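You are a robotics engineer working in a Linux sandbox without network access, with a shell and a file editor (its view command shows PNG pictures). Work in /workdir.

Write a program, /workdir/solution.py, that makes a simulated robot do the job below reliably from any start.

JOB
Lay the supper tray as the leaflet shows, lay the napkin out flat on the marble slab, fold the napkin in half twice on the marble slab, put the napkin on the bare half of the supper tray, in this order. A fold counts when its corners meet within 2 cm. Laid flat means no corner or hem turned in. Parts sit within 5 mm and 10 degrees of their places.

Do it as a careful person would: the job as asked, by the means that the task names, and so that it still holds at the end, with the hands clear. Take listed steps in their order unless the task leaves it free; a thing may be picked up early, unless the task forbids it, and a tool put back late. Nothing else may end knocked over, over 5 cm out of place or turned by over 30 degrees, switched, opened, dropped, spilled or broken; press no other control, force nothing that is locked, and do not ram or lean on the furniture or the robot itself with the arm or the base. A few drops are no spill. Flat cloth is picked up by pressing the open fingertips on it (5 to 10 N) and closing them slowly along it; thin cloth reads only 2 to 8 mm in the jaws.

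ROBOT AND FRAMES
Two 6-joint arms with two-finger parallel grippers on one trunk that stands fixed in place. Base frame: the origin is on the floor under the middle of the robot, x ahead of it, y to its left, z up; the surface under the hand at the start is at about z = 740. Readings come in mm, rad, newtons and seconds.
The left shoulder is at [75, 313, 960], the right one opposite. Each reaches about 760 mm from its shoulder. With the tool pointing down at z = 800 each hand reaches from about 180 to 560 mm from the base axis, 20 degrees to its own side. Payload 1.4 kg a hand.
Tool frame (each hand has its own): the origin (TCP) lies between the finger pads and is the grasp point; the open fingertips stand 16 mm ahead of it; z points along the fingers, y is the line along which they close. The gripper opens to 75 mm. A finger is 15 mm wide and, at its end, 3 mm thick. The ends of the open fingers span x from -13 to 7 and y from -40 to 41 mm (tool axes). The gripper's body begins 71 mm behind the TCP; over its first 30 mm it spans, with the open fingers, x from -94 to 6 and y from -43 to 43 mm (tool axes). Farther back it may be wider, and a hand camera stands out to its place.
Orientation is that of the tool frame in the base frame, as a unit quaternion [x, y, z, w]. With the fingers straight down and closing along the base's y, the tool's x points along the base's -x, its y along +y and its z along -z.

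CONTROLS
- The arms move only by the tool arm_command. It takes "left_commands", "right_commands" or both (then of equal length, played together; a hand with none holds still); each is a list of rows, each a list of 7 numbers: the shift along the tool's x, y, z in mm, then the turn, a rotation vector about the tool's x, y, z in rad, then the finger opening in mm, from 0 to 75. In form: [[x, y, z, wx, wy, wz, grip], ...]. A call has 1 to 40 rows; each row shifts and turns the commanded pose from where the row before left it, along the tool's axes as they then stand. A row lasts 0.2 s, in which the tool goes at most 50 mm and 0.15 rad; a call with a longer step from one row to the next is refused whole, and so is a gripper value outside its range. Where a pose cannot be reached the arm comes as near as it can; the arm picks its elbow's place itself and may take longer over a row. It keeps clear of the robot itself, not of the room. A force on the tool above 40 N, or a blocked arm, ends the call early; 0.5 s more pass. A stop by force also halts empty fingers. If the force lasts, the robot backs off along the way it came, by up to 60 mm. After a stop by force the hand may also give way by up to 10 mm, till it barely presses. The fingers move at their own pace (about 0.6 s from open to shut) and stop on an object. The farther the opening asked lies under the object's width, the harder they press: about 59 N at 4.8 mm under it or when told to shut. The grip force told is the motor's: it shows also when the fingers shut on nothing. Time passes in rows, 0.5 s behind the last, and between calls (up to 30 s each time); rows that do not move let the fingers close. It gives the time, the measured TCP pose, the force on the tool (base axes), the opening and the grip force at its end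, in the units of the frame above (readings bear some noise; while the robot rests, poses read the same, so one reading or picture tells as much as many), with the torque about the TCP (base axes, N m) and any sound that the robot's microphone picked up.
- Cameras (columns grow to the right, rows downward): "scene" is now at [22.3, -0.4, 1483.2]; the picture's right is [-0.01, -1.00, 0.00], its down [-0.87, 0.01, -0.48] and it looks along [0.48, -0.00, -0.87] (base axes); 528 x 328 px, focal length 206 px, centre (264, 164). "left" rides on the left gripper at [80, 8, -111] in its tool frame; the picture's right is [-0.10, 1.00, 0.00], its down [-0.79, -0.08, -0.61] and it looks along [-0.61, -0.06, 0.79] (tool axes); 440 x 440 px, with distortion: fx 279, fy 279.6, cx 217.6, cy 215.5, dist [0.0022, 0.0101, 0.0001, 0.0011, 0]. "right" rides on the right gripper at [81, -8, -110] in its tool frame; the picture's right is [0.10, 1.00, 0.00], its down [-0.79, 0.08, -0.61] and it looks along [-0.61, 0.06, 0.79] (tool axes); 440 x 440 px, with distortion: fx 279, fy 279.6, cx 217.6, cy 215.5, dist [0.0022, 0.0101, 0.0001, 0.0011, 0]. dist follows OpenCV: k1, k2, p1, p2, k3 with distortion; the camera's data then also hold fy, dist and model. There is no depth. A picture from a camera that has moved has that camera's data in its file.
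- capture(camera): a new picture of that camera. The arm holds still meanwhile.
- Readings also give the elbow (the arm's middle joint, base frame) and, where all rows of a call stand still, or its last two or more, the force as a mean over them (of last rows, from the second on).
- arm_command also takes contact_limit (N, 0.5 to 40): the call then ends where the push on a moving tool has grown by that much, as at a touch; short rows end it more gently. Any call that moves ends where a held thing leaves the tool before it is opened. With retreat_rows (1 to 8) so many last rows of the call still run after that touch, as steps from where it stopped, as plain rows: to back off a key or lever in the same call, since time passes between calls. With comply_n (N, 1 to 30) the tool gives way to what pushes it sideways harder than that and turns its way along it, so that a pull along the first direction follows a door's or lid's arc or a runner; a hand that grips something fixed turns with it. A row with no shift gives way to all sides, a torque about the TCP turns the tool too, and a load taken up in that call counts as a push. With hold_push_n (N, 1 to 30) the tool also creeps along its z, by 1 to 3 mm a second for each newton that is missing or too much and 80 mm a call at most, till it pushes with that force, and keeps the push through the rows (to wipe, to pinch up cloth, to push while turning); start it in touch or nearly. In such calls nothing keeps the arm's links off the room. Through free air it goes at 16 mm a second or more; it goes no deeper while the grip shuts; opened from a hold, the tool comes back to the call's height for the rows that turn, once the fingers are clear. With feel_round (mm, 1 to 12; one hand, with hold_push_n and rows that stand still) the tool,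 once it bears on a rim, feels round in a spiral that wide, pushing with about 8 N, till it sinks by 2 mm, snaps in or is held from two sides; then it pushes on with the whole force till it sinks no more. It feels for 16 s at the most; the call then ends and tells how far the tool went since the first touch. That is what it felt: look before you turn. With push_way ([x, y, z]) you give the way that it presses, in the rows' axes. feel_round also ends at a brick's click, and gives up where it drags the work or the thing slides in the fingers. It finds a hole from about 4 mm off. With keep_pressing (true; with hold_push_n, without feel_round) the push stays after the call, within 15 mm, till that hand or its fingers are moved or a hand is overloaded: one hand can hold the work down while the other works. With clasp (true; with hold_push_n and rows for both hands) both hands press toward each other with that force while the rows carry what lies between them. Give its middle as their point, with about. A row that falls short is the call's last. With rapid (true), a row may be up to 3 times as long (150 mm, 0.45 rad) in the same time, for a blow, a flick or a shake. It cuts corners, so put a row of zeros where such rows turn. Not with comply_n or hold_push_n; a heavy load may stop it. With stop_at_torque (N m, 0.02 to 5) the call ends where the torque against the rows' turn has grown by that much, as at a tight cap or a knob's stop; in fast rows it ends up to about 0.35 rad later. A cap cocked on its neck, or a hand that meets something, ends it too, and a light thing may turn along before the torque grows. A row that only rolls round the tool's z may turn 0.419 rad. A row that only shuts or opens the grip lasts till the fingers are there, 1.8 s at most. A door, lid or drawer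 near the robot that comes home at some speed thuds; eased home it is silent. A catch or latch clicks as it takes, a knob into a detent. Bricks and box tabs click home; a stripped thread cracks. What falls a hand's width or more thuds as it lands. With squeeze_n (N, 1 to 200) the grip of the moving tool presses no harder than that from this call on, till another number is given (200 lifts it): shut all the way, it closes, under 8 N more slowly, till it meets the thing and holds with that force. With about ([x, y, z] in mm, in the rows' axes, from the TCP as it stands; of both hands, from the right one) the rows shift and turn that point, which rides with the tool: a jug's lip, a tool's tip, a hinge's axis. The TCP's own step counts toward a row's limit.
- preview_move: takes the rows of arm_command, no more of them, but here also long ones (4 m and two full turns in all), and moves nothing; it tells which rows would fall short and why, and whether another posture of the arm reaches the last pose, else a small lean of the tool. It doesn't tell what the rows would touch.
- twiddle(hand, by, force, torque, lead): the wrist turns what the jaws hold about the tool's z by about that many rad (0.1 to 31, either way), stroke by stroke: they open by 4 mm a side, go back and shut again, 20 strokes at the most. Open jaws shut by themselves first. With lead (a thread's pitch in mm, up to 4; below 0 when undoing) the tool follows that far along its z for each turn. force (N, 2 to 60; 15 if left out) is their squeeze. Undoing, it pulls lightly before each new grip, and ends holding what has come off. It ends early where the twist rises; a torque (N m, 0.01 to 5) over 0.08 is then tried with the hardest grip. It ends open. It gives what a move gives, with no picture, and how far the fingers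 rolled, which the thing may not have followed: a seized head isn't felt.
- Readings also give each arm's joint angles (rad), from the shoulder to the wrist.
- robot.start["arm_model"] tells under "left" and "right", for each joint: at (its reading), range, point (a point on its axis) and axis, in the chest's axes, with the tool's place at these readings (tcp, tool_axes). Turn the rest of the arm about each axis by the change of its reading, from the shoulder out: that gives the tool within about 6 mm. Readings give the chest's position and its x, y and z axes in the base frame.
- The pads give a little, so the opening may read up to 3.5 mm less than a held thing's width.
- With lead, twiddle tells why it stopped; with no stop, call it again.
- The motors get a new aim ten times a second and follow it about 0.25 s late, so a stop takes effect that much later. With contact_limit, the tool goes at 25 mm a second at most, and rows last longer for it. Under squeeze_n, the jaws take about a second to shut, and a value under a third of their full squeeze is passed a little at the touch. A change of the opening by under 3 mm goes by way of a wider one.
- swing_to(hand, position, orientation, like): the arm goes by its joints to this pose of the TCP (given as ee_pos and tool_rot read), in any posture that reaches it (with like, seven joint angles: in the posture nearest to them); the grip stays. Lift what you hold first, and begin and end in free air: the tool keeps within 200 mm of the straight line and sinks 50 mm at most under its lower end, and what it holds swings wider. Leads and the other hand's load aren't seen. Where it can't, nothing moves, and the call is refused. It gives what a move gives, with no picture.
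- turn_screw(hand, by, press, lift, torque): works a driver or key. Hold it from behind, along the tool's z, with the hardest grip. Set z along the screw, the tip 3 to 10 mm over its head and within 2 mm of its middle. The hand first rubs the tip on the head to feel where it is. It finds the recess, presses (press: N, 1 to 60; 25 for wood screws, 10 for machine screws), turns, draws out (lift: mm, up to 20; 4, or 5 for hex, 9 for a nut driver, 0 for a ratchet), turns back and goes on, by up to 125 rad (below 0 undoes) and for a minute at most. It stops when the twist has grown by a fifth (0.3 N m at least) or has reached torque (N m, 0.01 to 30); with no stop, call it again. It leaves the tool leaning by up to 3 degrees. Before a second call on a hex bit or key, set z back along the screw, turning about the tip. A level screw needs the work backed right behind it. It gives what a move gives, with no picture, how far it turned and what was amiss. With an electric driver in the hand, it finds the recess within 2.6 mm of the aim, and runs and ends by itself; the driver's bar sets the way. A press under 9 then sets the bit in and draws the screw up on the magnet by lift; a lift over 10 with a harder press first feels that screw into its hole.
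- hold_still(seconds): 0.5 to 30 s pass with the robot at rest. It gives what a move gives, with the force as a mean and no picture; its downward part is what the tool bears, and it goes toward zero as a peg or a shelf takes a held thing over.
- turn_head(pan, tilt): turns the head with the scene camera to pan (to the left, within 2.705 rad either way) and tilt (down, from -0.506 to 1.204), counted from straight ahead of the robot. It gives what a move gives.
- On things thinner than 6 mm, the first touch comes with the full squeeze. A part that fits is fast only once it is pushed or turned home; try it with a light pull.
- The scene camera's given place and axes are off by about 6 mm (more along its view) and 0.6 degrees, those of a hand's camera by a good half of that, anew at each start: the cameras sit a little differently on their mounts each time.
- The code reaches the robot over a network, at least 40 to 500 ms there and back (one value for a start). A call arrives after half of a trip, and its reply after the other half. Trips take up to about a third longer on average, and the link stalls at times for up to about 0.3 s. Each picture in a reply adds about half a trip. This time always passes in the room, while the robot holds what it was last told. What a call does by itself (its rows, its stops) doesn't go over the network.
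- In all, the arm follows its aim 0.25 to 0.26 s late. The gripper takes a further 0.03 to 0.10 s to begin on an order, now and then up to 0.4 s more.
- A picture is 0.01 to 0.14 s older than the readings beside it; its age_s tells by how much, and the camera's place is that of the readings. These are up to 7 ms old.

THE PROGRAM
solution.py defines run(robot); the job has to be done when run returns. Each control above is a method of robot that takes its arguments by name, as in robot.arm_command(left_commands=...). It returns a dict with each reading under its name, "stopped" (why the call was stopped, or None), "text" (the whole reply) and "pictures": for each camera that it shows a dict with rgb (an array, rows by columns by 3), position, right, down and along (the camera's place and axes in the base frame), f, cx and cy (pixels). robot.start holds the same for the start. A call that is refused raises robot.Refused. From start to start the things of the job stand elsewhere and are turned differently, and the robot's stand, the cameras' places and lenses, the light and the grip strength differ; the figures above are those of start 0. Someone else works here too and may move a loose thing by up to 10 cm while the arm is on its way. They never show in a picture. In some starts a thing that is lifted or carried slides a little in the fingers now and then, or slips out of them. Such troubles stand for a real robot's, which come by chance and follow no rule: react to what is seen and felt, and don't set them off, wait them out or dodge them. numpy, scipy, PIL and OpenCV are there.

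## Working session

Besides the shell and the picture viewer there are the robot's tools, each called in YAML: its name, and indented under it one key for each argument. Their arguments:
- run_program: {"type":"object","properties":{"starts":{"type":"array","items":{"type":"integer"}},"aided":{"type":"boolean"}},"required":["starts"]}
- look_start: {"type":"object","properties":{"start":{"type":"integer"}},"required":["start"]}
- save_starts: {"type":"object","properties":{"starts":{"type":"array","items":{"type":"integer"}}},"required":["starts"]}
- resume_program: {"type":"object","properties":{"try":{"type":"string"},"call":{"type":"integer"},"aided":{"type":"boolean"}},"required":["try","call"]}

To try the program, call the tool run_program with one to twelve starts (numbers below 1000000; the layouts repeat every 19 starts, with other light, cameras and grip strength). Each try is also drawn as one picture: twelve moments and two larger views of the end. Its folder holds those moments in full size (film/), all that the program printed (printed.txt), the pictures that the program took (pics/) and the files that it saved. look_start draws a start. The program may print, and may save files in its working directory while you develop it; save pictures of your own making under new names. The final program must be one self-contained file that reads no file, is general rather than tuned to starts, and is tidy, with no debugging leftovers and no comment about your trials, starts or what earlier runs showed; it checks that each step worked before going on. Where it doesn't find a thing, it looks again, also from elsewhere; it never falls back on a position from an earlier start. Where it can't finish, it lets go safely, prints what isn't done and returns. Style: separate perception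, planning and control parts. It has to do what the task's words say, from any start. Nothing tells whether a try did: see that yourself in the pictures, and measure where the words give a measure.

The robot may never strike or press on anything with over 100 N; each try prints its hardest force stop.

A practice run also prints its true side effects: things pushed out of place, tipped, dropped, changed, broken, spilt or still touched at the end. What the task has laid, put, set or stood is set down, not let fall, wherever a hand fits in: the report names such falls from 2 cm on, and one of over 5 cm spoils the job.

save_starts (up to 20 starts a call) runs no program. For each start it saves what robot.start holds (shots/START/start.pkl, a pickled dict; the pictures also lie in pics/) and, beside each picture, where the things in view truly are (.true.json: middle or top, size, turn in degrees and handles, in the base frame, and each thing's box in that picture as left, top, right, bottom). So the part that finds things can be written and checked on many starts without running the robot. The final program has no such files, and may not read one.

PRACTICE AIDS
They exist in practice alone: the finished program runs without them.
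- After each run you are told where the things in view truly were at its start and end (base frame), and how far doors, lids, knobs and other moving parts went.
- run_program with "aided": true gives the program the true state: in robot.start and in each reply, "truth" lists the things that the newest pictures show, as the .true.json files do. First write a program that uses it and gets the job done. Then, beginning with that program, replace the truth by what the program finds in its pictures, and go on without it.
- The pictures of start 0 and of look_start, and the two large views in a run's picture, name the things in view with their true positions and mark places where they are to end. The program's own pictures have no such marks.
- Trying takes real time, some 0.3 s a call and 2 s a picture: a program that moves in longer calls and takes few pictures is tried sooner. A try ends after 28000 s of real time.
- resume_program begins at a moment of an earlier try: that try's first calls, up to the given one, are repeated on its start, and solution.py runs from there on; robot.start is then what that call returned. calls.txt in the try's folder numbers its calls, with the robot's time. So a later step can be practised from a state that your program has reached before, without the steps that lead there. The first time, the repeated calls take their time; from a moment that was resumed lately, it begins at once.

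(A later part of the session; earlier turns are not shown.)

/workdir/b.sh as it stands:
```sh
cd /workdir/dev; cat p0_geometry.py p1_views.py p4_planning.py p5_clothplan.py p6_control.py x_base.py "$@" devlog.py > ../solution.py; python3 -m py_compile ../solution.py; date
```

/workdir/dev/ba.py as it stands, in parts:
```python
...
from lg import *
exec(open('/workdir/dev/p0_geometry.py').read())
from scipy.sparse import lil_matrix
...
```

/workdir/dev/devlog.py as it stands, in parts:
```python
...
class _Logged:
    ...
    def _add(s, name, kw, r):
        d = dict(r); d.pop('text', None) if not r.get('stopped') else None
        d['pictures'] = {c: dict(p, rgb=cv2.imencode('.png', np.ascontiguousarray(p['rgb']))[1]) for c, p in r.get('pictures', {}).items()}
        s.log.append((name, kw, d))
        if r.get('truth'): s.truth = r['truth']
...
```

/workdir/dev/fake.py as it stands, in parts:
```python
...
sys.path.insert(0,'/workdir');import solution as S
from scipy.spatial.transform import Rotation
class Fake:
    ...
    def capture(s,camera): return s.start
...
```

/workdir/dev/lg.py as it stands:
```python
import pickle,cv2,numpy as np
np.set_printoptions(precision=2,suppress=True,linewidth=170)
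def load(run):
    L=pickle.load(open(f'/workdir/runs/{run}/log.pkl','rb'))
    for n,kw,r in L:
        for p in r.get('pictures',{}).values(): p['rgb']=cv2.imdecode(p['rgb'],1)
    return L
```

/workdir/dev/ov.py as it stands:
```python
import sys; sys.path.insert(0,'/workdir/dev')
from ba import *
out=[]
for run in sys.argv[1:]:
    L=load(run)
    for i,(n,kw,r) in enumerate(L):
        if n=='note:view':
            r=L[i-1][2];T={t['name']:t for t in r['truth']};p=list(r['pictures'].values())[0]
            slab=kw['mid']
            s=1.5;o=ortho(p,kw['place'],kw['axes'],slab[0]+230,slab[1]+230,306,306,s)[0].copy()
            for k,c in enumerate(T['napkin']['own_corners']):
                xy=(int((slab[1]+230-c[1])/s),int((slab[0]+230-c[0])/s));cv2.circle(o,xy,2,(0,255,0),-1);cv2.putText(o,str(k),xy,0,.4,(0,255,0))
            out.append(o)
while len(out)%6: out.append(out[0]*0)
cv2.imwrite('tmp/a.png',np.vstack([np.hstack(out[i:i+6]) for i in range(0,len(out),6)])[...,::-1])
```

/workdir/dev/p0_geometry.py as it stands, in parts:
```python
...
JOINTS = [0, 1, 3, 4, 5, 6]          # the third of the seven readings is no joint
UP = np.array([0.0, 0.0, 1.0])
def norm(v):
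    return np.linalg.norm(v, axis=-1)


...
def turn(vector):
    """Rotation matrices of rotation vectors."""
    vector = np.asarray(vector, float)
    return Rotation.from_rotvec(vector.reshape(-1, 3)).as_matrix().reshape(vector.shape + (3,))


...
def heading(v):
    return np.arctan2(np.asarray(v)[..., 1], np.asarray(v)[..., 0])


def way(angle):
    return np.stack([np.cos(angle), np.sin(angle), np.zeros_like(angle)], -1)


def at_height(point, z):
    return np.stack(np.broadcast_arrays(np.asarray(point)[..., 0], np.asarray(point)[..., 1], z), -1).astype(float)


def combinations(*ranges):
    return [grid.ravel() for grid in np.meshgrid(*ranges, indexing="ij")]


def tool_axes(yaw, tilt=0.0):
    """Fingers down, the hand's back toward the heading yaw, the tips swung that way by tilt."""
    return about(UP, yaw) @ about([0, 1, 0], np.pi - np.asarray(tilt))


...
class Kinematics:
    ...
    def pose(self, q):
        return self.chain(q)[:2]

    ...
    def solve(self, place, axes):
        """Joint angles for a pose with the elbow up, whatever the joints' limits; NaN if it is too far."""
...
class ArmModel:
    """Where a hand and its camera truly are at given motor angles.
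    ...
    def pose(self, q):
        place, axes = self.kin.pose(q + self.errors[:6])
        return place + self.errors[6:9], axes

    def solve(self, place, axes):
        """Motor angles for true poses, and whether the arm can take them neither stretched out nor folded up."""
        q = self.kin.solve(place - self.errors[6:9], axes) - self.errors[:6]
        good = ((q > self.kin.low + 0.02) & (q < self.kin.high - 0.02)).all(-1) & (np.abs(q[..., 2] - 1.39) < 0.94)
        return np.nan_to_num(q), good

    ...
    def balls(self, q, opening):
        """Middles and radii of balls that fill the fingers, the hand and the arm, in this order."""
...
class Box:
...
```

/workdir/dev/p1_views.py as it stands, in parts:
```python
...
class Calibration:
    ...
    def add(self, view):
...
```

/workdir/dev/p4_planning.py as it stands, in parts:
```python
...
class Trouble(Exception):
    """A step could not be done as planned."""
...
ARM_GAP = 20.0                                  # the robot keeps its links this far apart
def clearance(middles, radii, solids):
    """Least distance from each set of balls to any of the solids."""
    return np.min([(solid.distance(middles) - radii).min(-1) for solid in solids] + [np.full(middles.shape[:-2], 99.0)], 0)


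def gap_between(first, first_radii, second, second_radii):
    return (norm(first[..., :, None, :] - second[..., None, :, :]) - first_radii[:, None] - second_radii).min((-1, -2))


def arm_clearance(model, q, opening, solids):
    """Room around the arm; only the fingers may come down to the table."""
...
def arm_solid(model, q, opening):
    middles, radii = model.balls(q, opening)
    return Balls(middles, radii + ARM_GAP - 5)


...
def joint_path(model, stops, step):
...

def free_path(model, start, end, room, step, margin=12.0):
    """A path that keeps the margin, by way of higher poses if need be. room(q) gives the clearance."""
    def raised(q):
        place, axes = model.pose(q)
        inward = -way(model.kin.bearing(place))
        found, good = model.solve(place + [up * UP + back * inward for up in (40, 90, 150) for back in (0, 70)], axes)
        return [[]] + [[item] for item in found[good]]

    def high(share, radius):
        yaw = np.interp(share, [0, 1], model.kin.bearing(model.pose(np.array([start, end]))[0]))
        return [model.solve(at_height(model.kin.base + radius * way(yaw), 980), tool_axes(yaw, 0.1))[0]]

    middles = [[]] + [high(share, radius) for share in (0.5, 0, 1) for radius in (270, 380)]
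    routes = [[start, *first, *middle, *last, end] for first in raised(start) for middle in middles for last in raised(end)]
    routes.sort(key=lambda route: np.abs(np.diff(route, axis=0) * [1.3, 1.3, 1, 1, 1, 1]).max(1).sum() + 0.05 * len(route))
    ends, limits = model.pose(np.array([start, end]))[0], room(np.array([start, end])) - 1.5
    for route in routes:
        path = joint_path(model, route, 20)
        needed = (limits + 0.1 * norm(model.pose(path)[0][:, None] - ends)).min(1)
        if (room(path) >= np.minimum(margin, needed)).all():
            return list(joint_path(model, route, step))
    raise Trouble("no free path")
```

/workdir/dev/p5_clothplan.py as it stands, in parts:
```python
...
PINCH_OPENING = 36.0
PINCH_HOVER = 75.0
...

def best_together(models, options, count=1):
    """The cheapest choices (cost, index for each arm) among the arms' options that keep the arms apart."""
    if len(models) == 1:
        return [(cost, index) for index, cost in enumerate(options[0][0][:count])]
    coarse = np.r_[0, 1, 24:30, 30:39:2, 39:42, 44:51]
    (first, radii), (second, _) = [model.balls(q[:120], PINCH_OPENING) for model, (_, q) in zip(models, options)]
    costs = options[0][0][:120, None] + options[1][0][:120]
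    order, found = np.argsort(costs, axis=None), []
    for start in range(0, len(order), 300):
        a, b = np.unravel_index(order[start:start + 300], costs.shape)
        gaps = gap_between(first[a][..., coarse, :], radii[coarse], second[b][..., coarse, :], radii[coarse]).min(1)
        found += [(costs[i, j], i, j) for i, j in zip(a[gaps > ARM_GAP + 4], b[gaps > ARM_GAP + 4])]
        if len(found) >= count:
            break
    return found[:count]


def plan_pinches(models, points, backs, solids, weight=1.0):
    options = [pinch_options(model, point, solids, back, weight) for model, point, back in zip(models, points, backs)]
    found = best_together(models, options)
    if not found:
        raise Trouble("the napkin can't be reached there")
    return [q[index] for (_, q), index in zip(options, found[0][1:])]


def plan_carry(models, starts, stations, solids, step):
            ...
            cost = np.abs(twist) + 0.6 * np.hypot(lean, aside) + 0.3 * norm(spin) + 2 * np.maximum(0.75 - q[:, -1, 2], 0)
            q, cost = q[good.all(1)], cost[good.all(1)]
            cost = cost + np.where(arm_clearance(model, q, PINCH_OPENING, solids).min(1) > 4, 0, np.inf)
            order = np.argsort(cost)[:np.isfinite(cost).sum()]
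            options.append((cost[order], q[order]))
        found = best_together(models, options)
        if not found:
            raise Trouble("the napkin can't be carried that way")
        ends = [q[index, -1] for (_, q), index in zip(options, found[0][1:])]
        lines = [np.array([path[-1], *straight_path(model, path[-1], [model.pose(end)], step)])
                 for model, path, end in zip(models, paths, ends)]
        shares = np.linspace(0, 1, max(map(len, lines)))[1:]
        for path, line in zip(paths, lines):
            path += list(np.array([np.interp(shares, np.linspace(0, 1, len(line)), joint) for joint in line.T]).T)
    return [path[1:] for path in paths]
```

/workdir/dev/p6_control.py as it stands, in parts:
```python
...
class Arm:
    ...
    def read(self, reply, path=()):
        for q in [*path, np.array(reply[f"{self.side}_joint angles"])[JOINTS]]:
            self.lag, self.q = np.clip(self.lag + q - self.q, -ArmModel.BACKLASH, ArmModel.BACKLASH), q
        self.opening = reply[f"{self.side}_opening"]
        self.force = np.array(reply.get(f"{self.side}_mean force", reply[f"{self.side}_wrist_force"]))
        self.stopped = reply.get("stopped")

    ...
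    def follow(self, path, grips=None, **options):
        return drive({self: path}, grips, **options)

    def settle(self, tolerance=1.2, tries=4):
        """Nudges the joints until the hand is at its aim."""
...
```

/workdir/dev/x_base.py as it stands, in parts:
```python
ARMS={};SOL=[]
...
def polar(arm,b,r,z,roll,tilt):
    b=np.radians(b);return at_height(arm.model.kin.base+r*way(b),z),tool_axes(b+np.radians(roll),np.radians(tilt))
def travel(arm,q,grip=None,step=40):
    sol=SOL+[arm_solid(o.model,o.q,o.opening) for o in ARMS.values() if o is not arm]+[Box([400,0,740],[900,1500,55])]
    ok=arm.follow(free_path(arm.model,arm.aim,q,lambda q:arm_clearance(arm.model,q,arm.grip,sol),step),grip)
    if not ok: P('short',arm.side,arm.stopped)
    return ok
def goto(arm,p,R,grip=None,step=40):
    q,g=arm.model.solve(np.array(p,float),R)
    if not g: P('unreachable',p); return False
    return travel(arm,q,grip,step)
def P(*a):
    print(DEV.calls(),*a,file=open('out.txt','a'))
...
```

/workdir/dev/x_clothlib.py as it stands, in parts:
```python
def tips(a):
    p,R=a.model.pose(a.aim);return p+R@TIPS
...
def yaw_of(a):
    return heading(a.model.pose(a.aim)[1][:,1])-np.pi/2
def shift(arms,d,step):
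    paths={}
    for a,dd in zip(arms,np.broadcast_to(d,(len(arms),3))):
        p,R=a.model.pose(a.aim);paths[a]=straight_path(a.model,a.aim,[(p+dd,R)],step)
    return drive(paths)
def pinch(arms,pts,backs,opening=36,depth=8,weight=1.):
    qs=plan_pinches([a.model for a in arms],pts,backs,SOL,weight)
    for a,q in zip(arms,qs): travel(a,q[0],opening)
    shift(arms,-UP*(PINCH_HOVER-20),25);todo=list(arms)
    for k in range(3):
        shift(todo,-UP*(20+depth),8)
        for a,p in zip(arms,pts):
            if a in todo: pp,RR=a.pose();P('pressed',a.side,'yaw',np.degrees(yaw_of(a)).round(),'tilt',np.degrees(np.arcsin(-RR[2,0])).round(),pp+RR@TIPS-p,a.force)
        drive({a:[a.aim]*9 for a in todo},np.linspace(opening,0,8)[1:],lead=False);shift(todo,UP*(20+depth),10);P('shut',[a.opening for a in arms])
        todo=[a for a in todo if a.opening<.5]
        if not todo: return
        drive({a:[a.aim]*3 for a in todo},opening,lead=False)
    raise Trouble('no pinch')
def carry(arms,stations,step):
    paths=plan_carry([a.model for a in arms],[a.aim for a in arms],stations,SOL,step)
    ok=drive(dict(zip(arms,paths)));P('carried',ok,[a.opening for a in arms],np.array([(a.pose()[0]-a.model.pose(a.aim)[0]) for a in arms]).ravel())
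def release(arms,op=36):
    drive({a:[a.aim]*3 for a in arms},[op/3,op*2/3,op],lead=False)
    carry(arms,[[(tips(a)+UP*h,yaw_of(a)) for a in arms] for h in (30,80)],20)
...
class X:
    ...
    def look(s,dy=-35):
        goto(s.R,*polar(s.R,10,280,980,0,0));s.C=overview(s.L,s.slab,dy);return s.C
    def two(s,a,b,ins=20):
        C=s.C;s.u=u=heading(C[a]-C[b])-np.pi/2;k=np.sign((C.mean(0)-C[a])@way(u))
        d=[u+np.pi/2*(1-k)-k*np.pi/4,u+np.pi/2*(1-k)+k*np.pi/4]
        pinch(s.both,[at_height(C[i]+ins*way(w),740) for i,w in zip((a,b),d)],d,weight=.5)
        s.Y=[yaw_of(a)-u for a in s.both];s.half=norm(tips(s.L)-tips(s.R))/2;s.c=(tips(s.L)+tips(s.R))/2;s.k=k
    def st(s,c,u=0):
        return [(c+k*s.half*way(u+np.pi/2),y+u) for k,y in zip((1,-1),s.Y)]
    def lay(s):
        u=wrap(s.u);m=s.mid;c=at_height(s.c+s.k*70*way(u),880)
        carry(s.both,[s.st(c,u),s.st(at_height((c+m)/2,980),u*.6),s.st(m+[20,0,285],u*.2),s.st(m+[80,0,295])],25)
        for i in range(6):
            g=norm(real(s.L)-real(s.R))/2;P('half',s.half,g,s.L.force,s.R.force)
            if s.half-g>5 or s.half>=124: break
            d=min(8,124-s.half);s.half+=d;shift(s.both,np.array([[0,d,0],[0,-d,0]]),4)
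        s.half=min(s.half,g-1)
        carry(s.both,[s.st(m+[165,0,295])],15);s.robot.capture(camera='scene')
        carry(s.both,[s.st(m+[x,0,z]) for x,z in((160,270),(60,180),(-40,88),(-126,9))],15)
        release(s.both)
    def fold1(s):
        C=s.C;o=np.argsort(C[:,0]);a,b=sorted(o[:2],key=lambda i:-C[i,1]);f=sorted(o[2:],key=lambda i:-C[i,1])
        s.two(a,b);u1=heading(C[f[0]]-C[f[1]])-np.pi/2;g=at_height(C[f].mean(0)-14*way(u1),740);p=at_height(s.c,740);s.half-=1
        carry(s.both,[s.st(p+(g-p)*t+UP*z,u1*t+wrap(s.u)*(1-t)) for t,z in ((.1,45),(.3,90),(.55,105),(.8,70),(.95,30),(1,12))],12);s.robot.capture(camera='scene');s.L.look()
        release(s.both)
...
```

```bash
cd /workdir && for r in runs/011_start*; do echo $r; tail -n +4 $r/out.txt | cut -c1-150 | grep -v "carried\|half"; done; rm tmp/a.png; python3 dev/ov.py $(ls runs | grep 011_)
```

```text
runs/011_start10
40 nap [ -12.   61.    1.   -2.  -64.    1.  -68. -119.    1. -145.   29.    1.] {'corners': [[205.0, 259.0, 741.0], [257.0, 124.0, 741.0], [419.0, 20
43 pressed left yaw -75.0 tilt -0.0 [-3.3  0.6 -2.1] [-3.2 -1.4  6.5]
45 shut [1.6]
51 nap [ 104.  143.    4.   84.  -32.    1.    3. -115.    8.  -46.  107.    1.] {'corners': [[349.0, 132.0, 742.0], [390.0, 129.0, 741.0], [501.0, 35
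55 pressed left yaw -30.0 tilt -0.0 [-4.7 -0.9 -1.9] [-2.8 -0.9  7.6]
55 pressed right yaw 60.0 tilt 14.0 [-0.1  0.6 -0.5] [-6.4 -7.5 -0.1]
57 shut [1.9, 1.6]
69 nap [  60.  103.    1.   78. -150.    1. -138. -163.   10. -136.  102.    1.] {'corners': [[216.0, 338.0, 741.0], [227.0, 67.0, 750.0], [472.0, 79.
73 pressed left yaw -37.0 tilt 7.0 [ 0.3  0.8 -0.2] [-1.2  1.   5.7]
73 pressed right yaw 60.0 tilt 14.0 [-0.9 -2.1 -0. ] [-2.  -4.   7.3]
75 shut [0.0, 1.6]
77 pressed left yaw -37.0 tilt 7.0 [ 1.   0.6 -0.7] [-3.3  2.5  5.8]
79 shut [1.9, 1.6]
91 short left None
92 nap [ 111.   77.    1.  141.  -47.    1. -129.  -26.    1.  -59.   32.    0.] {'corners': [[236.0, 204.0, 741.0], [506.0, 183.0, 741.0], [504.0, 30
97 pressed left yaw 30.0 tilt -22.0 [-2.6 -1.1  2.7] [-1.   1.7  7.6]
97 pressed right yaw 60.0 tilt 42.0 [-2.1  0.1  3.1] [-2.6 -4.7  6.7]
99 shut [1.6, 1.0]
107 nap [109.  97.   1. 106. -47.   1. 116. -29.   1. -42.  26.   1.] {'corners': [[314.0, 245.0, 741.0], [471.0, 183.0, 741.0], [499.0, 338.0, 743.0]
110 pressed left yaw -90.0 tilt -0.0 [-3.  -0.7 -2.1] [-1.4 -1.1  9.1]
112 shut [1.6]
121 nap [ 74. 102.   1. 121. -49.   1. 138. -39.   1.  46. -35.  17.] {'corners': [[382.0, 314.0, 764.0], [405.0, 158.0, 755.0], [514.0, 200.0, 741.0]
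runs/011_start4
40 nap [ -12.   61.    1.   -2.  -64.    1.  -69. -119.    1. -146.   29.    1.] {'corners': [[205.0, 309.0, 741.0], [257.0, 174.0, 741.0], [419.0, 25
43 pressed left yaw -75.0 tilt 0.0 [-0.9 -1.4 -1.3] [-0.8 -0.5  5.3]
45 shut [1.5]
51 nap [  96.  113.    3.   66.  -47.    1.  -24. -115.    7.  -46.   99.   10.] {'corners': [[333.0, 173.0, 741.0], [366.0, 176.0, 741.0], [500.0, 40
55 pressed left yaw -37.0 tilt -0.0 [-4.5 -1.  -1.7] [-2.4 -1.   6.3]
55 pressed right yaw 53.0 tilt 22.0 [0.5 2.7 3.7] [-0.3  0.5  2.5]
57 shut [0.0, 1.5]
59 pressed left yaw -37.0 tilt -1.0 [-4.8 -0.7 -1.4] [-0.7 -0.6  6.2]
61 shut [1.1, 1.5]
73 nap [  75.  111.    1.  110. -145.    1. -151. -132.    3. -144.   80.    4.] {'corners': [[214.0, 148.0, 743.0], [475.0, 135.0, 741.0], [456.0, 41
runs/011_start9
40 nap [ -12.   61.    1.   -2.  -64.    1.  -69. -119.    1. -146.   29.    1.] {'corners': [[305.0, 309.0, 741.0], [357.0, 174.0, 741.0], [519.0, 25
43 pressed left yaw -75.0 tilt 0.0 [ 0.1 -1.5 -0.5] [-4.1 -0.7  4.2]
45 shut [1.9]
51 nap [  96.  115.    2.   57.  -45.    1.  -39. -115.    8.  -58.  103.   10.] {'corners': [[419.0, 173.0, 741.0], [451.0, 175.0, 741.0], [600.0, 41
55 pressed left yaw -37.0 tilt -0.0 [-2.  -1.4 -1. ] [-3.5 -0.5  5.2]
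55 pressed right yaw 53.0 tilt 36.0 [3.6 3.9 2.8] [-0.5  0.8  2.2]
57 shut [0.0, 1.6]
59 pressed left yaw -37.0 tilt -0.0 [-0.3  0.1 -0.3] [-4.  -1.4  4.4]
61 shut [2.7, 1.6]
72 nap [  79.   67.    1.  106. -114.    1. -174. -142.   13. -194.   66.    5.] {'corners': [[271.0, 371.0, 742.0], [291.0, 138.0, 753.0], [571.0, 16
76 pressed left yaw -37.0 tilt 14.0 [0.6 2.6 1. ] [-1.2  0.1  5.1]
76 pressed right yaw 53.0 tilt 36.0 [2.4 4.6 2.4] [-1.1 -1.5  3.1]
78 shut [0.0, 1.9]
80 pressed left yaw -37.0 tilt 13.0 [-3.7  2.7  1. ] [-1.6  1.2  6.9]
82 shut [1.6, 1.9]
91 nap [  38.  121.   27. -129.   97.    3. -125. -146.   15.   66. -145.    6.] {'corners': [[288.0, 391.0, 741.0], [299.0, 120.0, 744.0], [531.0, 13
95 pressed left yaw -45.0 tilt -0.0 [-2.1 -1.9 -0.3] [-3.4 -0.9  7.5]
95 pressed right yaw 45.0 tilt 22.0 [-0.7  1.6  1.1] [-4.  -5.5  3.2]
97 shut [0.0, 1.6]
99 pressed left yaw -45.0 tilt -1.0 [-3.3 -0.9 -0.3] [-0.9 -0.4  6.9]
101 shut [1.4, 1.6]
109 nap [  54.  123.   12.   23.  114.    8.   18. -152.   35.   50. -161.    5.] {'corners': [[397.0, 358.0, 758.0], [458.0, 126.0, 748.0], [534.0, 1
112 pressed left yaw -270.0 tilt -0.0 [-0.7 -1.9 -0.4] [-3.1 -0.4  5.6]
114 shut [1.6]
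123 nap [ -11.   55.    8.  -23. -103.   18.   29. -174.   28.   62. -166.    5.] {'corners': [[398.0, 278.0, 748.0], [470.0, 108.0, 741.0], [544.0, 1
```

View /workdir/tmp/a.png

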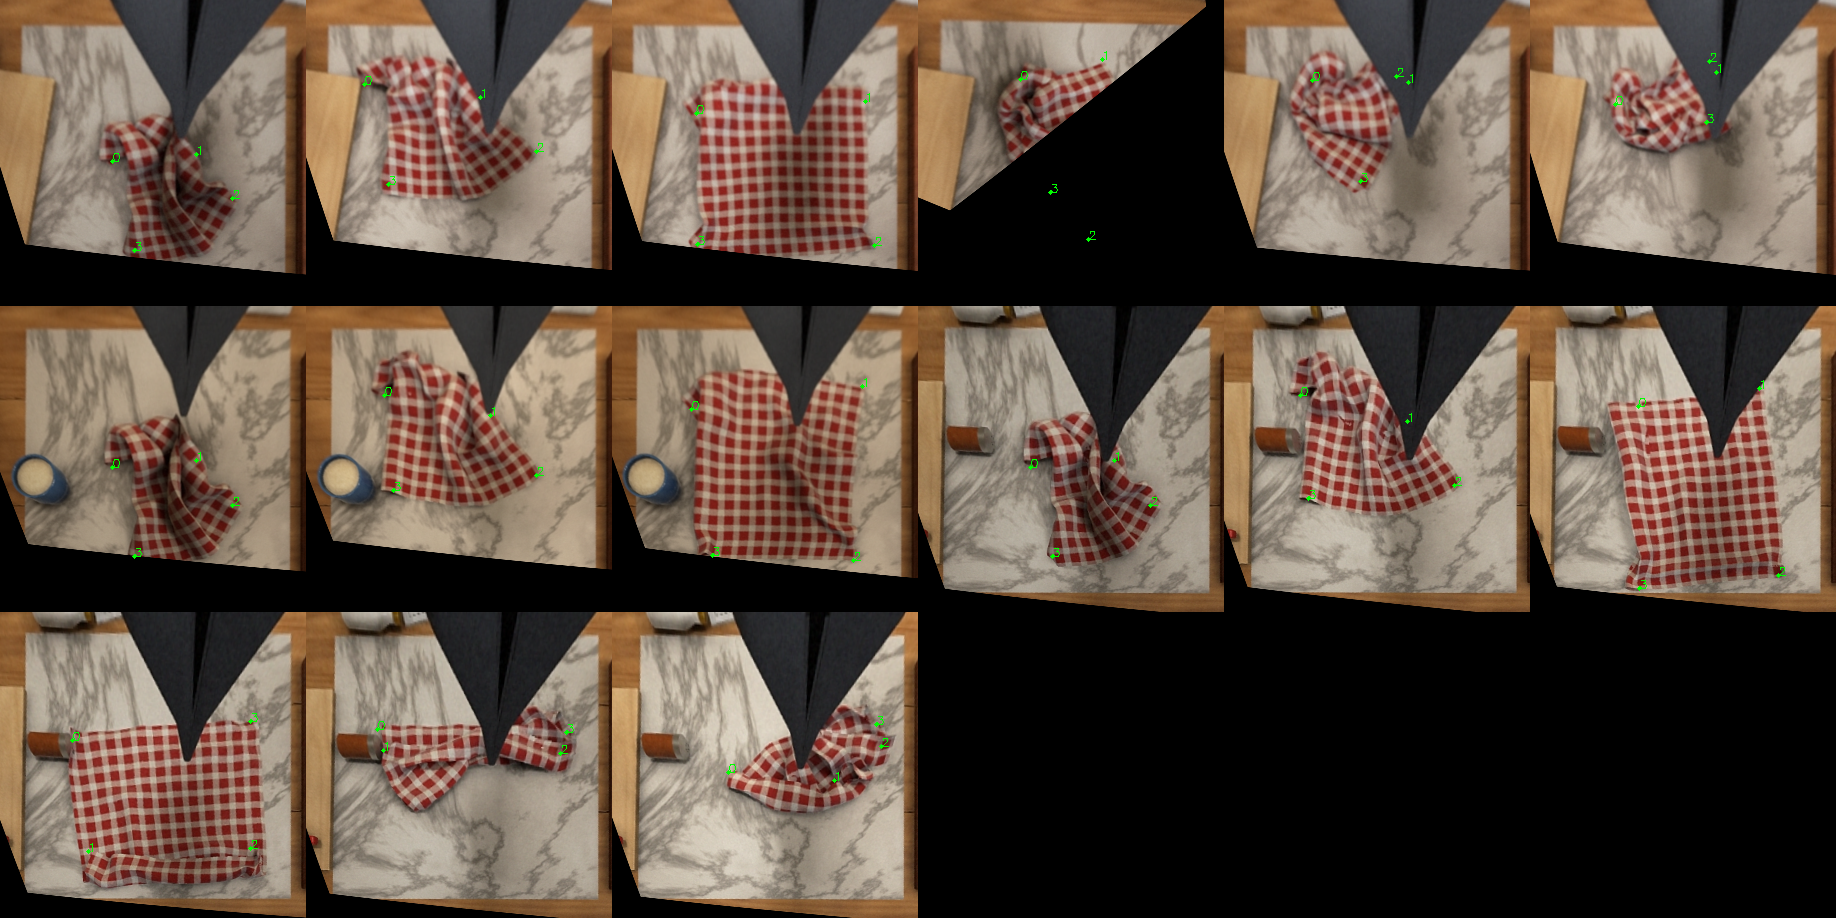

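```bash
cd /workdir && sed -n '/^79 shut/,/^92/p' runs/011_start10/out.txt | cut -c1-120;  sed -n '/^82 shut/,/^109/p' runs/011_start9/out.txt | cut -c1-120; ls runs/011_start10/pics | grep scene.png;ls runs/011_start9/pics | grep png | tail -12; ls runs/011_start9/film
```

```text
79 shut [1.9, 1.6]
80 carried False [1.9, 1.6] [ -19.6 -131.  -159.     1.2   -0.5    0.7]
80 half 94.03207463721935 92.48983033944776 [-1.6  0.5 -2.5] [-1.9 -6.4 -0.7]
82 half 102.03207463721935 95.01165021649231 [-0.5 -1.2  0.1] [ 2.1  2.9 -0.5]
83 carried False [1.9, 1.6] [   0.2    0.9    0.7 -265.    29.6 -164.4]
86 carried False [1.9, 1.6] [189.9  -9.1 193.5   1.4  -1.    0.3]
89 carried True [35.8, 36.5] [189.5 -28.4 188.6  -0.6  -0.2 -10.5]
91 short left None
92 nap [ 111.   77.    1.  141.  -47.    1. -129.  -26.    1.  -59.   32.    0.] {'corners': [[236.0, 204.0, 741.0], [50
82 shut [1.6, 1.9]
83 carried True [1.6, 1.9] [ -1.6  -5.7  -7.4  -2.8   4.2 -14.7]
83 half 126.39683914530636 121.24836499744858 [ 3.9 -0.2  1.9] [3.5 4.3 1. ]
84 carried True [1.6, 1.9] [-4.1  3.1  2.1 -7.1  2.1 -3.9]
86 carried True [1.6, 1.9] [-3.  -4.5 -2.8  4.7  0.1  7.2]
88 carried True [35.9, 36.5] [ 4.4 -0.3 -2.3  0.4 -2.6 -7.2]
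91 nap [  38.  121.   27. -129.   97.    3. -125. -146.   15.   66. -145.    6.] {'corners': [[288.0, 391.0, 741.0], [29
95 pressed left yaw -45.0 tilt -0.0 [-2.1 -1.9 -0.3] [-3.4 -0.9  7.5]
95 pressed right yaw 45.0 tilt 22.0 [-0.7  1.6  1.1] [-4.  -5.5  3.2]
97 shut [0.0, 1.6]
99 pressed left yaw -45.0 tilt -1.0 [-3.3 -0.9 -0.3] [-0.9 -0.4  6.9]
101 shut [1.4, 1.6]
102 carried True [1.4, 1.6] [-0.4  1.9  1.9 -3.  -0.1  5.6]
106 carried True [36.5, 35.6] [ -1.    1.8  -9.   -4.9  -2.5 -13.5]
109 nap [  54.  123.   12.   23.  114.    8.   18. -152.   35.   50. -161.    5.] {'corners': [[397.0, 358.0, 758.0], [4
000_scene.png
079_scene.png
105_scene.png
125_scene.png
140_scene.png
050_left.png
065_left.png
085_scene.png
093_left.png
109_scene.png
116_left.png
131_scene.png
132_left.png
137_left.png
146_scene.png
147_left.png
153_left.png
00_0s.png
01_17s.png
02_37s.png
03_63s.png
04_83s.png
05_101s.png
06_132s.png
07_154s.png
08_196s.png
09_250s.png
10_289s.png
11_323s.png
```

```bash
cd /workdir && rm tmp/a.png; python3 - <<'E'
import sys;sys.path.insert(0,'dev')
from lg import *
L=load('011_start10');c=[l for l in L if not l[0].startswith('note')]
for i in (80,83): print(c[i][0],len(c[i][1]['left_commands']),c[i][2].get('stopped'),c[i][2]['left_joint angles'],c[i][2]['right_joint angles'])
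E
grep -n "^80\|^ *80" runs/011_start10/calls.txt | cut -c1-400
cd runs/011_start9/pics; python3 - <<'E'
import cv2,numpy as np
a=[cv2.imread(f) for f in('109_scene.png','131_scene.png','146_scene.png')];print(a[0].shape)
b=[cv2.imread(f) for f in('116_left.png','132_left.png','137_left.png')]
h,w=a[0].shape[:2]
a=[cv2.resize(i[h//2-130:h//2+70,w//2-100:w//2+100],(440,440),interpolation=cv2.INTER_CUBIC) for i in a]
cv2.imwrite('/workdir/tmp/a.png',np.vstack([np.hstack(a),np.hstack(b)]))
E
```

```text
arm_command 26 None [0.382, 0.538, 0.0, 1.473, 1.021, 1.548, -0.265] [1.297, 0.66, 0.0, 1.349, 0.757, 1.862, 0.096]
arm_command 25 None [0.379, 0.539, 0.0, 1.396, 1.091, 1.546, -0.271] [1.258, 0.639, 0.0, 1.37, 0.742, 1.868, -0.052]
80:80 167.7 s arm_command
(328, 528, 3)
```

View /workdir/tmp/a.png

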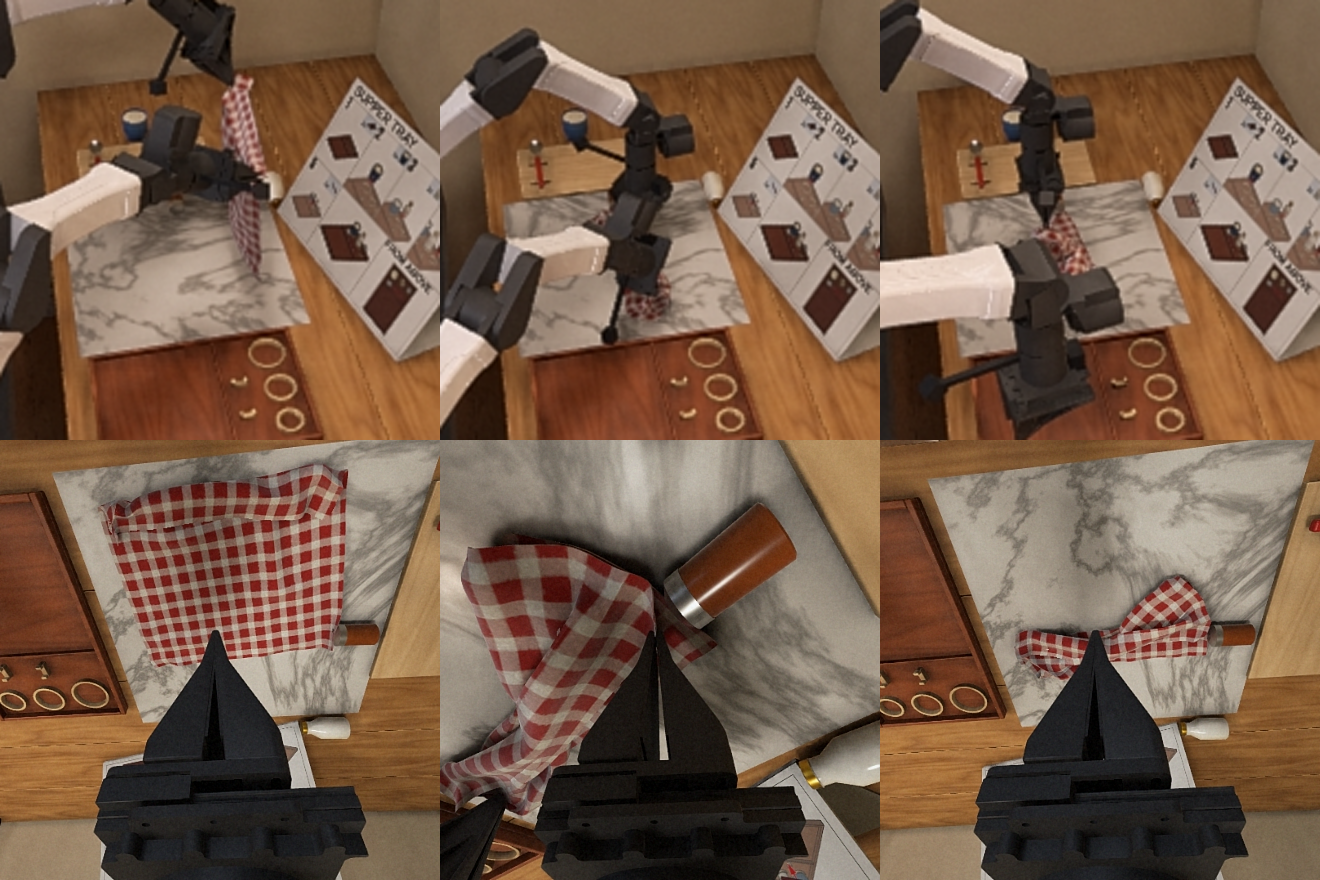

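```bash
cd /workdir && cat > tmp/t.py <<'E'
import sys,pickle,numpy as np
sys.path.insert(0,'/workdir');sys.path.insert(0,'/workdir/dev');from solution import *
from lg import load
Lg=load('011_start10');st=Lg[0][2]
M={s:ArmModel(st,s) for s in('left','right')}
c=[l for l in Lg if not l[0].startswith('note')]
q={s:np.array(c[79][2][s+'_joint angles'])[JOINTS] for s in M}
P_={s:M[s].kin.pose(q[s]) for s in M}
for i in range(26):
    B={}
    for s in M:
        r=c[80][1][s+'_commands'][i];p,R=P_[s];P_[s]=p+R@r[:3],R@turn(r[3:6]);q[s]=M[s].kin.solve(*P_[s]);B[s],rad=M[s].balls(q[s],2)
    d=norm(B['left'][:,None]-B['right'][None])-rad[:,None]-rad
    print(i,P_['left'][0],P_['right'][0],d.min().round(),[int(v) for v in np.unravel_index(d.argmin(),d.shape)])
print(c[80][2]['left_ee_pos'],c[80][2].keys())
E
python3 tmp/t.py; ls runs/011_start10
```

```text
0 [421.83 114.39 794.12] [239.55  97.33 807.25] 44.0 [44, 36]
1 [421.01 125.79 814.  ] [237.19 108.64 827.42] 44.0 [49, 45]
2 [420.2  137.17 833.88] [234.91 119.89 847.49] 30.0 [52, 45]
3 [427.93 144.68 860.35] [232.41 129.99 861.97] 17.0 [52, 45]
4 [427.77 155.98 881.13] [229.91 139.32 869.97] 5.0 [52, 45]
5 [426.65 167.68 901.16] [228.1  151.13 889.44] -10.0 [52, 45]
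6 [421.99 174.83 908.05] [233.45 147.91 904.2 ] 4.0 [52, 45]
7 [417.33 181.99 914.94] [238.79 144.69 918.95] 16.0 [51, 45]
8 [422.59 193.26 941.2 ] [246.39 137.56 939.58] 31.0 [49, 45]
9 [421.32 207.18 961.34] [254.06 130.47 960.23] 46.0 [49, 45]
10 [420.29 222.   981.46] [261.79 123.42 980.87] 66.0 [49, 45]
11 [ 419.22  236.73 1001.55] [266.51 109.44 997.43] 89.0 [44, 36]
12 [ 418.1   243.37 1007.27] [ 278.64  112.39 1000.47] 79.0 [44, 36]
13 [ 416.97  250.   1012.98] [ 290.76  115.33 1003.5 ] 70.0 [44, 36]
14 [ 415.83  256.62 1018.7 ] [ 301.06  114.4  1009.13] 66.0 [44, 36]
15 [ 414.69  263.25 1024.41] [ 311.37  113.48 1014.76] 63.0 [44, 36]
16 [ 413.55  269.86 1030.12] [ 323.39  111.19 1020.86] 62.0 [44, 36]
17 [ 412.4   276.47 1035.83] [ 335.42  108.89 1026.95] 62.0 [44, 36]
18 [ 411.25  283.07 1041.53] [ 345.53  107.8  1032.56] 62.0 [44, 36]
19 [ 410.09  289.66 1047.24] [ 355.65  106.7  1038.18] 63.0 [44, 36]
20 [ 422.8   291.23 1045.51] [ 378.62  107.51 1033.55] 61.0 [44, 36]
21 [ 427.98  292.6  1044.55] [ 399.89  105.57 1035.76] 63.0 [44, 36]
22 [ 435.36  293.74 1046.87] [ 421.23  103.68 1038.32] 65.0 [44, 36]
23 [ 442.77  295.13 1049.56] [ 440.2   104.39 1039.95] 67.0 [44, 36]
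24 [ 442.77  295.13 1049.56] [ 440.2   104.39 1039.95] 67.0 [44, 36]
25 [ 442.46  295.63 1045.76] [ 436.44  102.87 1053.85] 65.0 [44, 36]
[421.7, 162.9, 893.2] dict_keys(['stopped', 'time_s', 'left_ee_pos', 'left_tool_rot', 'left_wrist_force', 'left_wrist_torque', 'left_opening', 'left_grasp_force', 'left_joint angles', 'left_elbow', 'right_ee_pos', 'right_tool_rot', 'right_wrist_force', 'right_wrist_torque', 'right_opening', 'right_grasp_force', 'right_joint angles', 'right_elbow', 'right hand out of reach, approached as far as the arm can', "left joints allow a turn about the tool's z of", "right joints allow a turn about the tool's z of", 'chest position', 'chest axes', 'truth', 'pictures'])
calls.txt
film
film.png
log.pkl
out.txt
pics
printed.txt
solution.py
```

```bash
cd /workdir && python3 - <<'E'
s=open('dev/p4_planning.py').read()
i=s.index("def free_path(")
s=s[:i]+'''def free_path(model, start, end, room, step, margin=12.0):
    """A path that keeps the margin, by way of higher poses if need be. room(q) gives the clearance."""
    ends, axes = model.pose(np.array([start, end]))
    limits = room(np.array([start, end])) - 1.5

    def free(q):
        needed = (limits + 0.1 * norm(model.pose(q)[0][:, None] - ends)).min(1)
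        return room(q) >= np.minimum(margin, needed)

    if limits[1] < -8:
        raise Trouble("the goal of a move is taken up")
    if free(joint_path(model, [start, end], 15)).all():
        return list(joint_path(model, [start, end], step))
    which, up, back = combinations([0, 1], [0, 40, 90, 150], [0, 50, 110])
    raised = ends[which] + np.outer(up, UP) - back[:, None] * way(model.kin.bearing(ends[which])), axes[which]
    bearing, radius, roll = combinations(np.radians(np.arange(-100, 101, 20)), [260, 360], [-1.3, 0, 1.3])
    high = at_height(model.kin.base + radius[:, None] * way(bearing), 970), tool_axes(bearing + roll)
    q, good = model.solve(*[np.concatenate(part) for part in zip(raised, high)])
    stops = np.vstack([start, end, q[good][free(q[good])]])
    lengths = np.abs((stops[:, None] - stops) * [1.3, 1.3, 1, 1, 1, 1]).max(-1) + 0.05
    checked = set()
    for _ in range(400):
        before = dijkstra(lengths, indices=1, return_predecessors=True)[1]
        if before[0] < 0:
            break
        route = [0]
        while route[-1] != 1:
            route.append(before[route[-1]])
        for a, b in set(zip(route, route[1:])) - checked:
            if not free(joint_path(model, stops[[a, b]], 15)).all():
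                lengths[a, b] = lengths[b, a] = 0
                break
            checked.add((a, b))
        else:
            return list(joint_path(model, stops[route], step))
    raise Trouble("no free path")
'''
open('dev/p4_planning.py','w').write(s)
s=open('dev/p0_geometry.py').read()
s=s.replace("from scipy.spatial.transform","from scipy.sparse.csgraph import dijkstra\nfrom scipy.spatial.transform")
open('dev/p0_geometry.py','w').write(s)
s=open('dev/p5_clothplan.py').read()
a=s.index("def best_together");b=s.index("def plan_pinches")
s=s[:a]+'''def best_together(models, options):
    """The cheapest of each arm's options such that the arms stay well apart; None if there is none."""
    if not all(len(cost) for cost, _ in options):
        return None
    if len(models) == 1:
        return [options[0][1][0]]
    coarse = np.r_[0, 1, 28:30, 30:39:2, 39:42, 44:55]
    (first, radii), (second, _) = [model.balls(q[:150], PINCH_OPENING) for model, (_, q) in zip(models, options)]
    first, second, radii = first[..., coarse, :], second[..., coarse, :], radii[coarse]
    costs = options[0][0][:150, None] + options[1][0][:150]
    order, best, choice = np.argsort(costs, axis=None), np.inf, None
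    for start in range(0, len(order), 300):
        a, b = np.unravel_index(order[start:start + 300], costs.shape)
        if costs[a[0], b[0]] >= best:
            break
        spare = gap_between(first[a], radii, second[b], radii).min(1) - ARM_GAP
        total = costs[a, b] + np.where(spare > 6, np.maximum(30 - spare, 0) / 60, np.inf)
        if total.min() < best:
            best, choice = total.min(), [options[0][1][a[total.argmin()]], options[1][1][b[total.argmin()]]]
    return choice


'''+s[b:]
s=s.replace("    return [q[index] for (_, q), index in zip(options, found[0][1:])]","    return found")
s=s.replace("ends = [q[index, -1] for (_, q), index in zip(options, found[0][1:])]","ends = [q[-1] for q in found]")
open('dev/p5_clothplan.py','w').write(s)

s=open('dev/x_base.py').read()
a=s.index("def travel");b=s.index("def goto")
s=s[:a]+'''def route(arm,q,others,step=40):
    sol=SOL+[arm_solid(o.model,oq,o.opening) for o,oq in others.items() if o is not arm]+[Box([400,0,740],[900,1500,55])]
    return free_path(arm.model,arm.aim,q,lambda q:arm_clearance(arm.model,q,arm.grip,sol),step)
def travel(arm,q,grip=None,step=40):
    ok=arm.follow(route(arm,q,{o:o.q for o in ARMS.values()},step),grip)
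    if not ok: P('short',arm.side,arm.stopped)
    return ok
'''+s[b:]
open('dev/x_base.py','w').write(s)

s=open('dev/x_clothlib.py').read()
s=s.replace("""    for a,q in zip(arms,qs): travel(a,q[0],opening)
    shift(arms,-UP*(PINCH_HOVER-20),25);todo=list(arms)
    for k in range(3):
""","""    G={a:q[0] for a,q in zip(arms,qs)};order=arms
    if len(arms)==2:
        try: route(arms[1],G[arms[1]],G)
        except Trouble: goto(arms[0],*polar(arms[0],20,330,960,0,0));order=arms[::-1]
    for a in order: travel(a,G[a],opening)
    shift(arms,-UP*(PINCH_HOVER-20),25);todo=list(arms)
    for k in range(3):
        shift(todo,-UP*12,8)
        for a in todo: a.settle(1.5,3)
""").replace("shift(todo,-UP*(20+depth),8)","shift(todo,-UP*(8+depth),8)")
a=s.index("    def two(");b=s.index("    def st(")
s=s[:a]+'''    def two(s,a,b,v=(14,14,45,36)):
        C=s.C;s.u=u=heading(C[a]-C[b])-np.pi/2;k=np.sign((C.mean(0)-C[a])@way(u));s.v=v
        d=[u-k*j*np.radians(v[2]) for j in(1,-1)]
        pinch(s.both,[at_height(C[i]+k*v[0]*way(u)-j*v[1]*way(u+np.pi/2),740) for i,j in zip((a,b),(1,-1))],d,v[3],weight=2)
        s.Y=[yaw_of(a)-u for a in s.both];s.half=norm(tips(s.L)-tips(s.R))/2;s.c=(tips(s.L)+tips(s.R))/2;s.k=k;s.L.look()
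'''+s[b:]
s=s.replace("def fold1(s):","def fold1(s,v):").replace("s.two(a,b);u1","s.two(a,b,v);u1").replace("-14*way(u1)","-v[0]*way(u1)")
s=s.replace("s.half>=124","s.half>=126").replace("124-s.half","126-s.half").replace(";s.robot.capture(camera='scene')","")
s=s.replace("(-126,9))],15)\n","(-126,9))],15);s.L.look()\n")
open('dev/x_clothlib.py','w').write(s)
s=open('dev/devlog.py').read()
s=s.replace("if not r.get('stopped') else None","if not r.get('stopped') and 'out of reach' not in r.get('text','') else None")
open('dev/devlog.py','w').write(s)
E
cat > dev/x_cloth.py <<'E'

def run(robot):
    import os,re
    print(os.getcwd())
    x=X(robot,None);L=x.L;x.look()
    n=int((re.findall(r'start(\d+)',os.getcwd()) or [0])[0])//19
    v=[(10,12,90,36),(17,12,90,26),(8,18,0,26),(11,11,45,22),(21,12,90,34)][n%5];P('variant',v)
    p=x.slab+[0,55,0];pinch([L],[p],[np.radians(-75)]);y=yaw_of(L)
    carry([L],[[(p+d,y)] for d in np.array([[10,5,30],[100,60,30],[105,62,10]])],15);release([L]);x.look()
    x.two(3,2);x.lay();x.look()
    x.two(1,2,v);x.lay();x.look()
    x.fold1(v);x.look()
E
sh b.sh x_clothlib.py x_cloth.py; FLAT="[[120,100,0],[90,-170,0],[-145,-170,0],[-145,100,0]]" python3 dev/fake.py 8 10 9 3 | cut -c1-100 | grep -v pressed
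```

```text
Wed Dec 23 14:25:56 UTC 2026
/workdir/tmp
real time 3 cpu 4

/workdir/tmp
Traceback (most recent call last):
  File "/workdir/solution.py", line 908, in run
    try: _run(w)
         ~~~~^^^
  File "/workdir/solution.py", line 881, in run
    x.two(1,2,v);x.lay();x.look()
                 ~~~~~^^
  File "/workdir/solution.py", line 854, in lay
    d=min(8,126-s.half);s.half+=d;shift(s.both,np.array([[0,d,0],[0,-d,0]]),4)
                                  ~~~~~^^^^^^^^^^^^^^^^^^^^^^^^^^^^^^^^^^^^^^^
  File "/workdir/solution.py", line 799, in shift
    p,R=a.model.pose(a.aim);paths[a]=straight_path(a.model,a.aim,[(p+dd,R)],step)
                                     ~~~~~~~~~~~~~^^^^^^^^^^^^^^^^^^^^^^^^^^^^^^^
  File "/workdir/solution.py", line 500, in straight_path
    raise Trouble("a straight move is out of reach")
solution.Trouble: a straight move is out of reach

real time 3 cpu 7

/workdir/tmp
Traceback (most recent call last):
  File "/workdir/solution.py", line 908, in run
    try: _run(w)
         ~~~~^^^
  File "/workdir/solution.py", line 881, in run
    x.two(1,2,v);x.lay();x.look()
                 ~~~~~^^
  File "/workdir/solution.py", line 854, in lay
    d=min(8,126-s.half);s.half+=d;shift(s.both,np.array([[0,d,0],[0,-d,0]]),4)
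                                  ~~~~~^^^^^^^^^^^^^^^^^^^^^^^^^^^^^^^^^^^^^^^
  File "/workdir/solution.py", line 799, in shift
    p,R=a.model.pose(a.aim);paths[a]=straight_path(a.model,a.aim,[(p+dd,R)],step)
                                     ~~~~~~~~~~~~~^^^^^^^^^^^^^^^^^^^^^^^^^^^^^^^
  File "/workdir/solution.py", line 500, in straight_path
    raise Trouble("a straight move is out of reach")
solution.Trouble: a straight move is out of reach

real time 2 cpu 9

/workdir/tmp
real time 3 cpu 12
```

```bash
cd /workdir && python3 - <<'E'
s=open('dev/x_clothlib.py').read()
s=s.replace("shift(s.both,np.array([[0,d,0],[0,-d,0]]),4)","carry(s.both,[s.st(m+[80,0,295])],6)")
s+='''
def ticket():
    import os
    for n in range(99):
        try: os.mkdir(f'/workdir/tmp/lock{n}');return n
        except FileExistsError: pass
'''
open('dev/x_clothlib.py','w').write(s)
s=open('dev/x_cloth.py').read()
s=s.replace("    import os,re\n    print(os.getcwd())\n","    n=ticket()\n").replace("    n=int((re.findall(r'start(\\d+)',os.getcwd()) or [0])[0])//19\n","")
open('dev/x_cloth.py','w').write(s)
E
echo 'rm -rf /workdir/tmp/lock*' >> b.sh; echo "os.system('rm -rf /workdir/tmp/lock*')" >> dev/fake.py
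sh b.sh x_clothlib.py x_cloth.py; FLAT="[[120,100,0],[90,-170,0],[-145,-170,0],[-145,100,0]]" python3 dev/fake.py 10 9 17 1| cut -c1-100 | grep -v pressed; ls tmp
```

```text
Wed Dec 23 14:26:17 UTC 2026
real time 4 cpu 5

real time 4 cpu 9

real time 4 cpu 12

real time 4 cpu 16

a.png
ba_004_start0.pkl
ba_004_start11.pkl
ba_004_start12.pkl
ba_004_start6.pkl
log.pkl
m0.png
m1.png
mos_004_start0.png
mos_004_start11.png
mos_004_start12.png
mos_004_start6.png
out.txt
t.py
```

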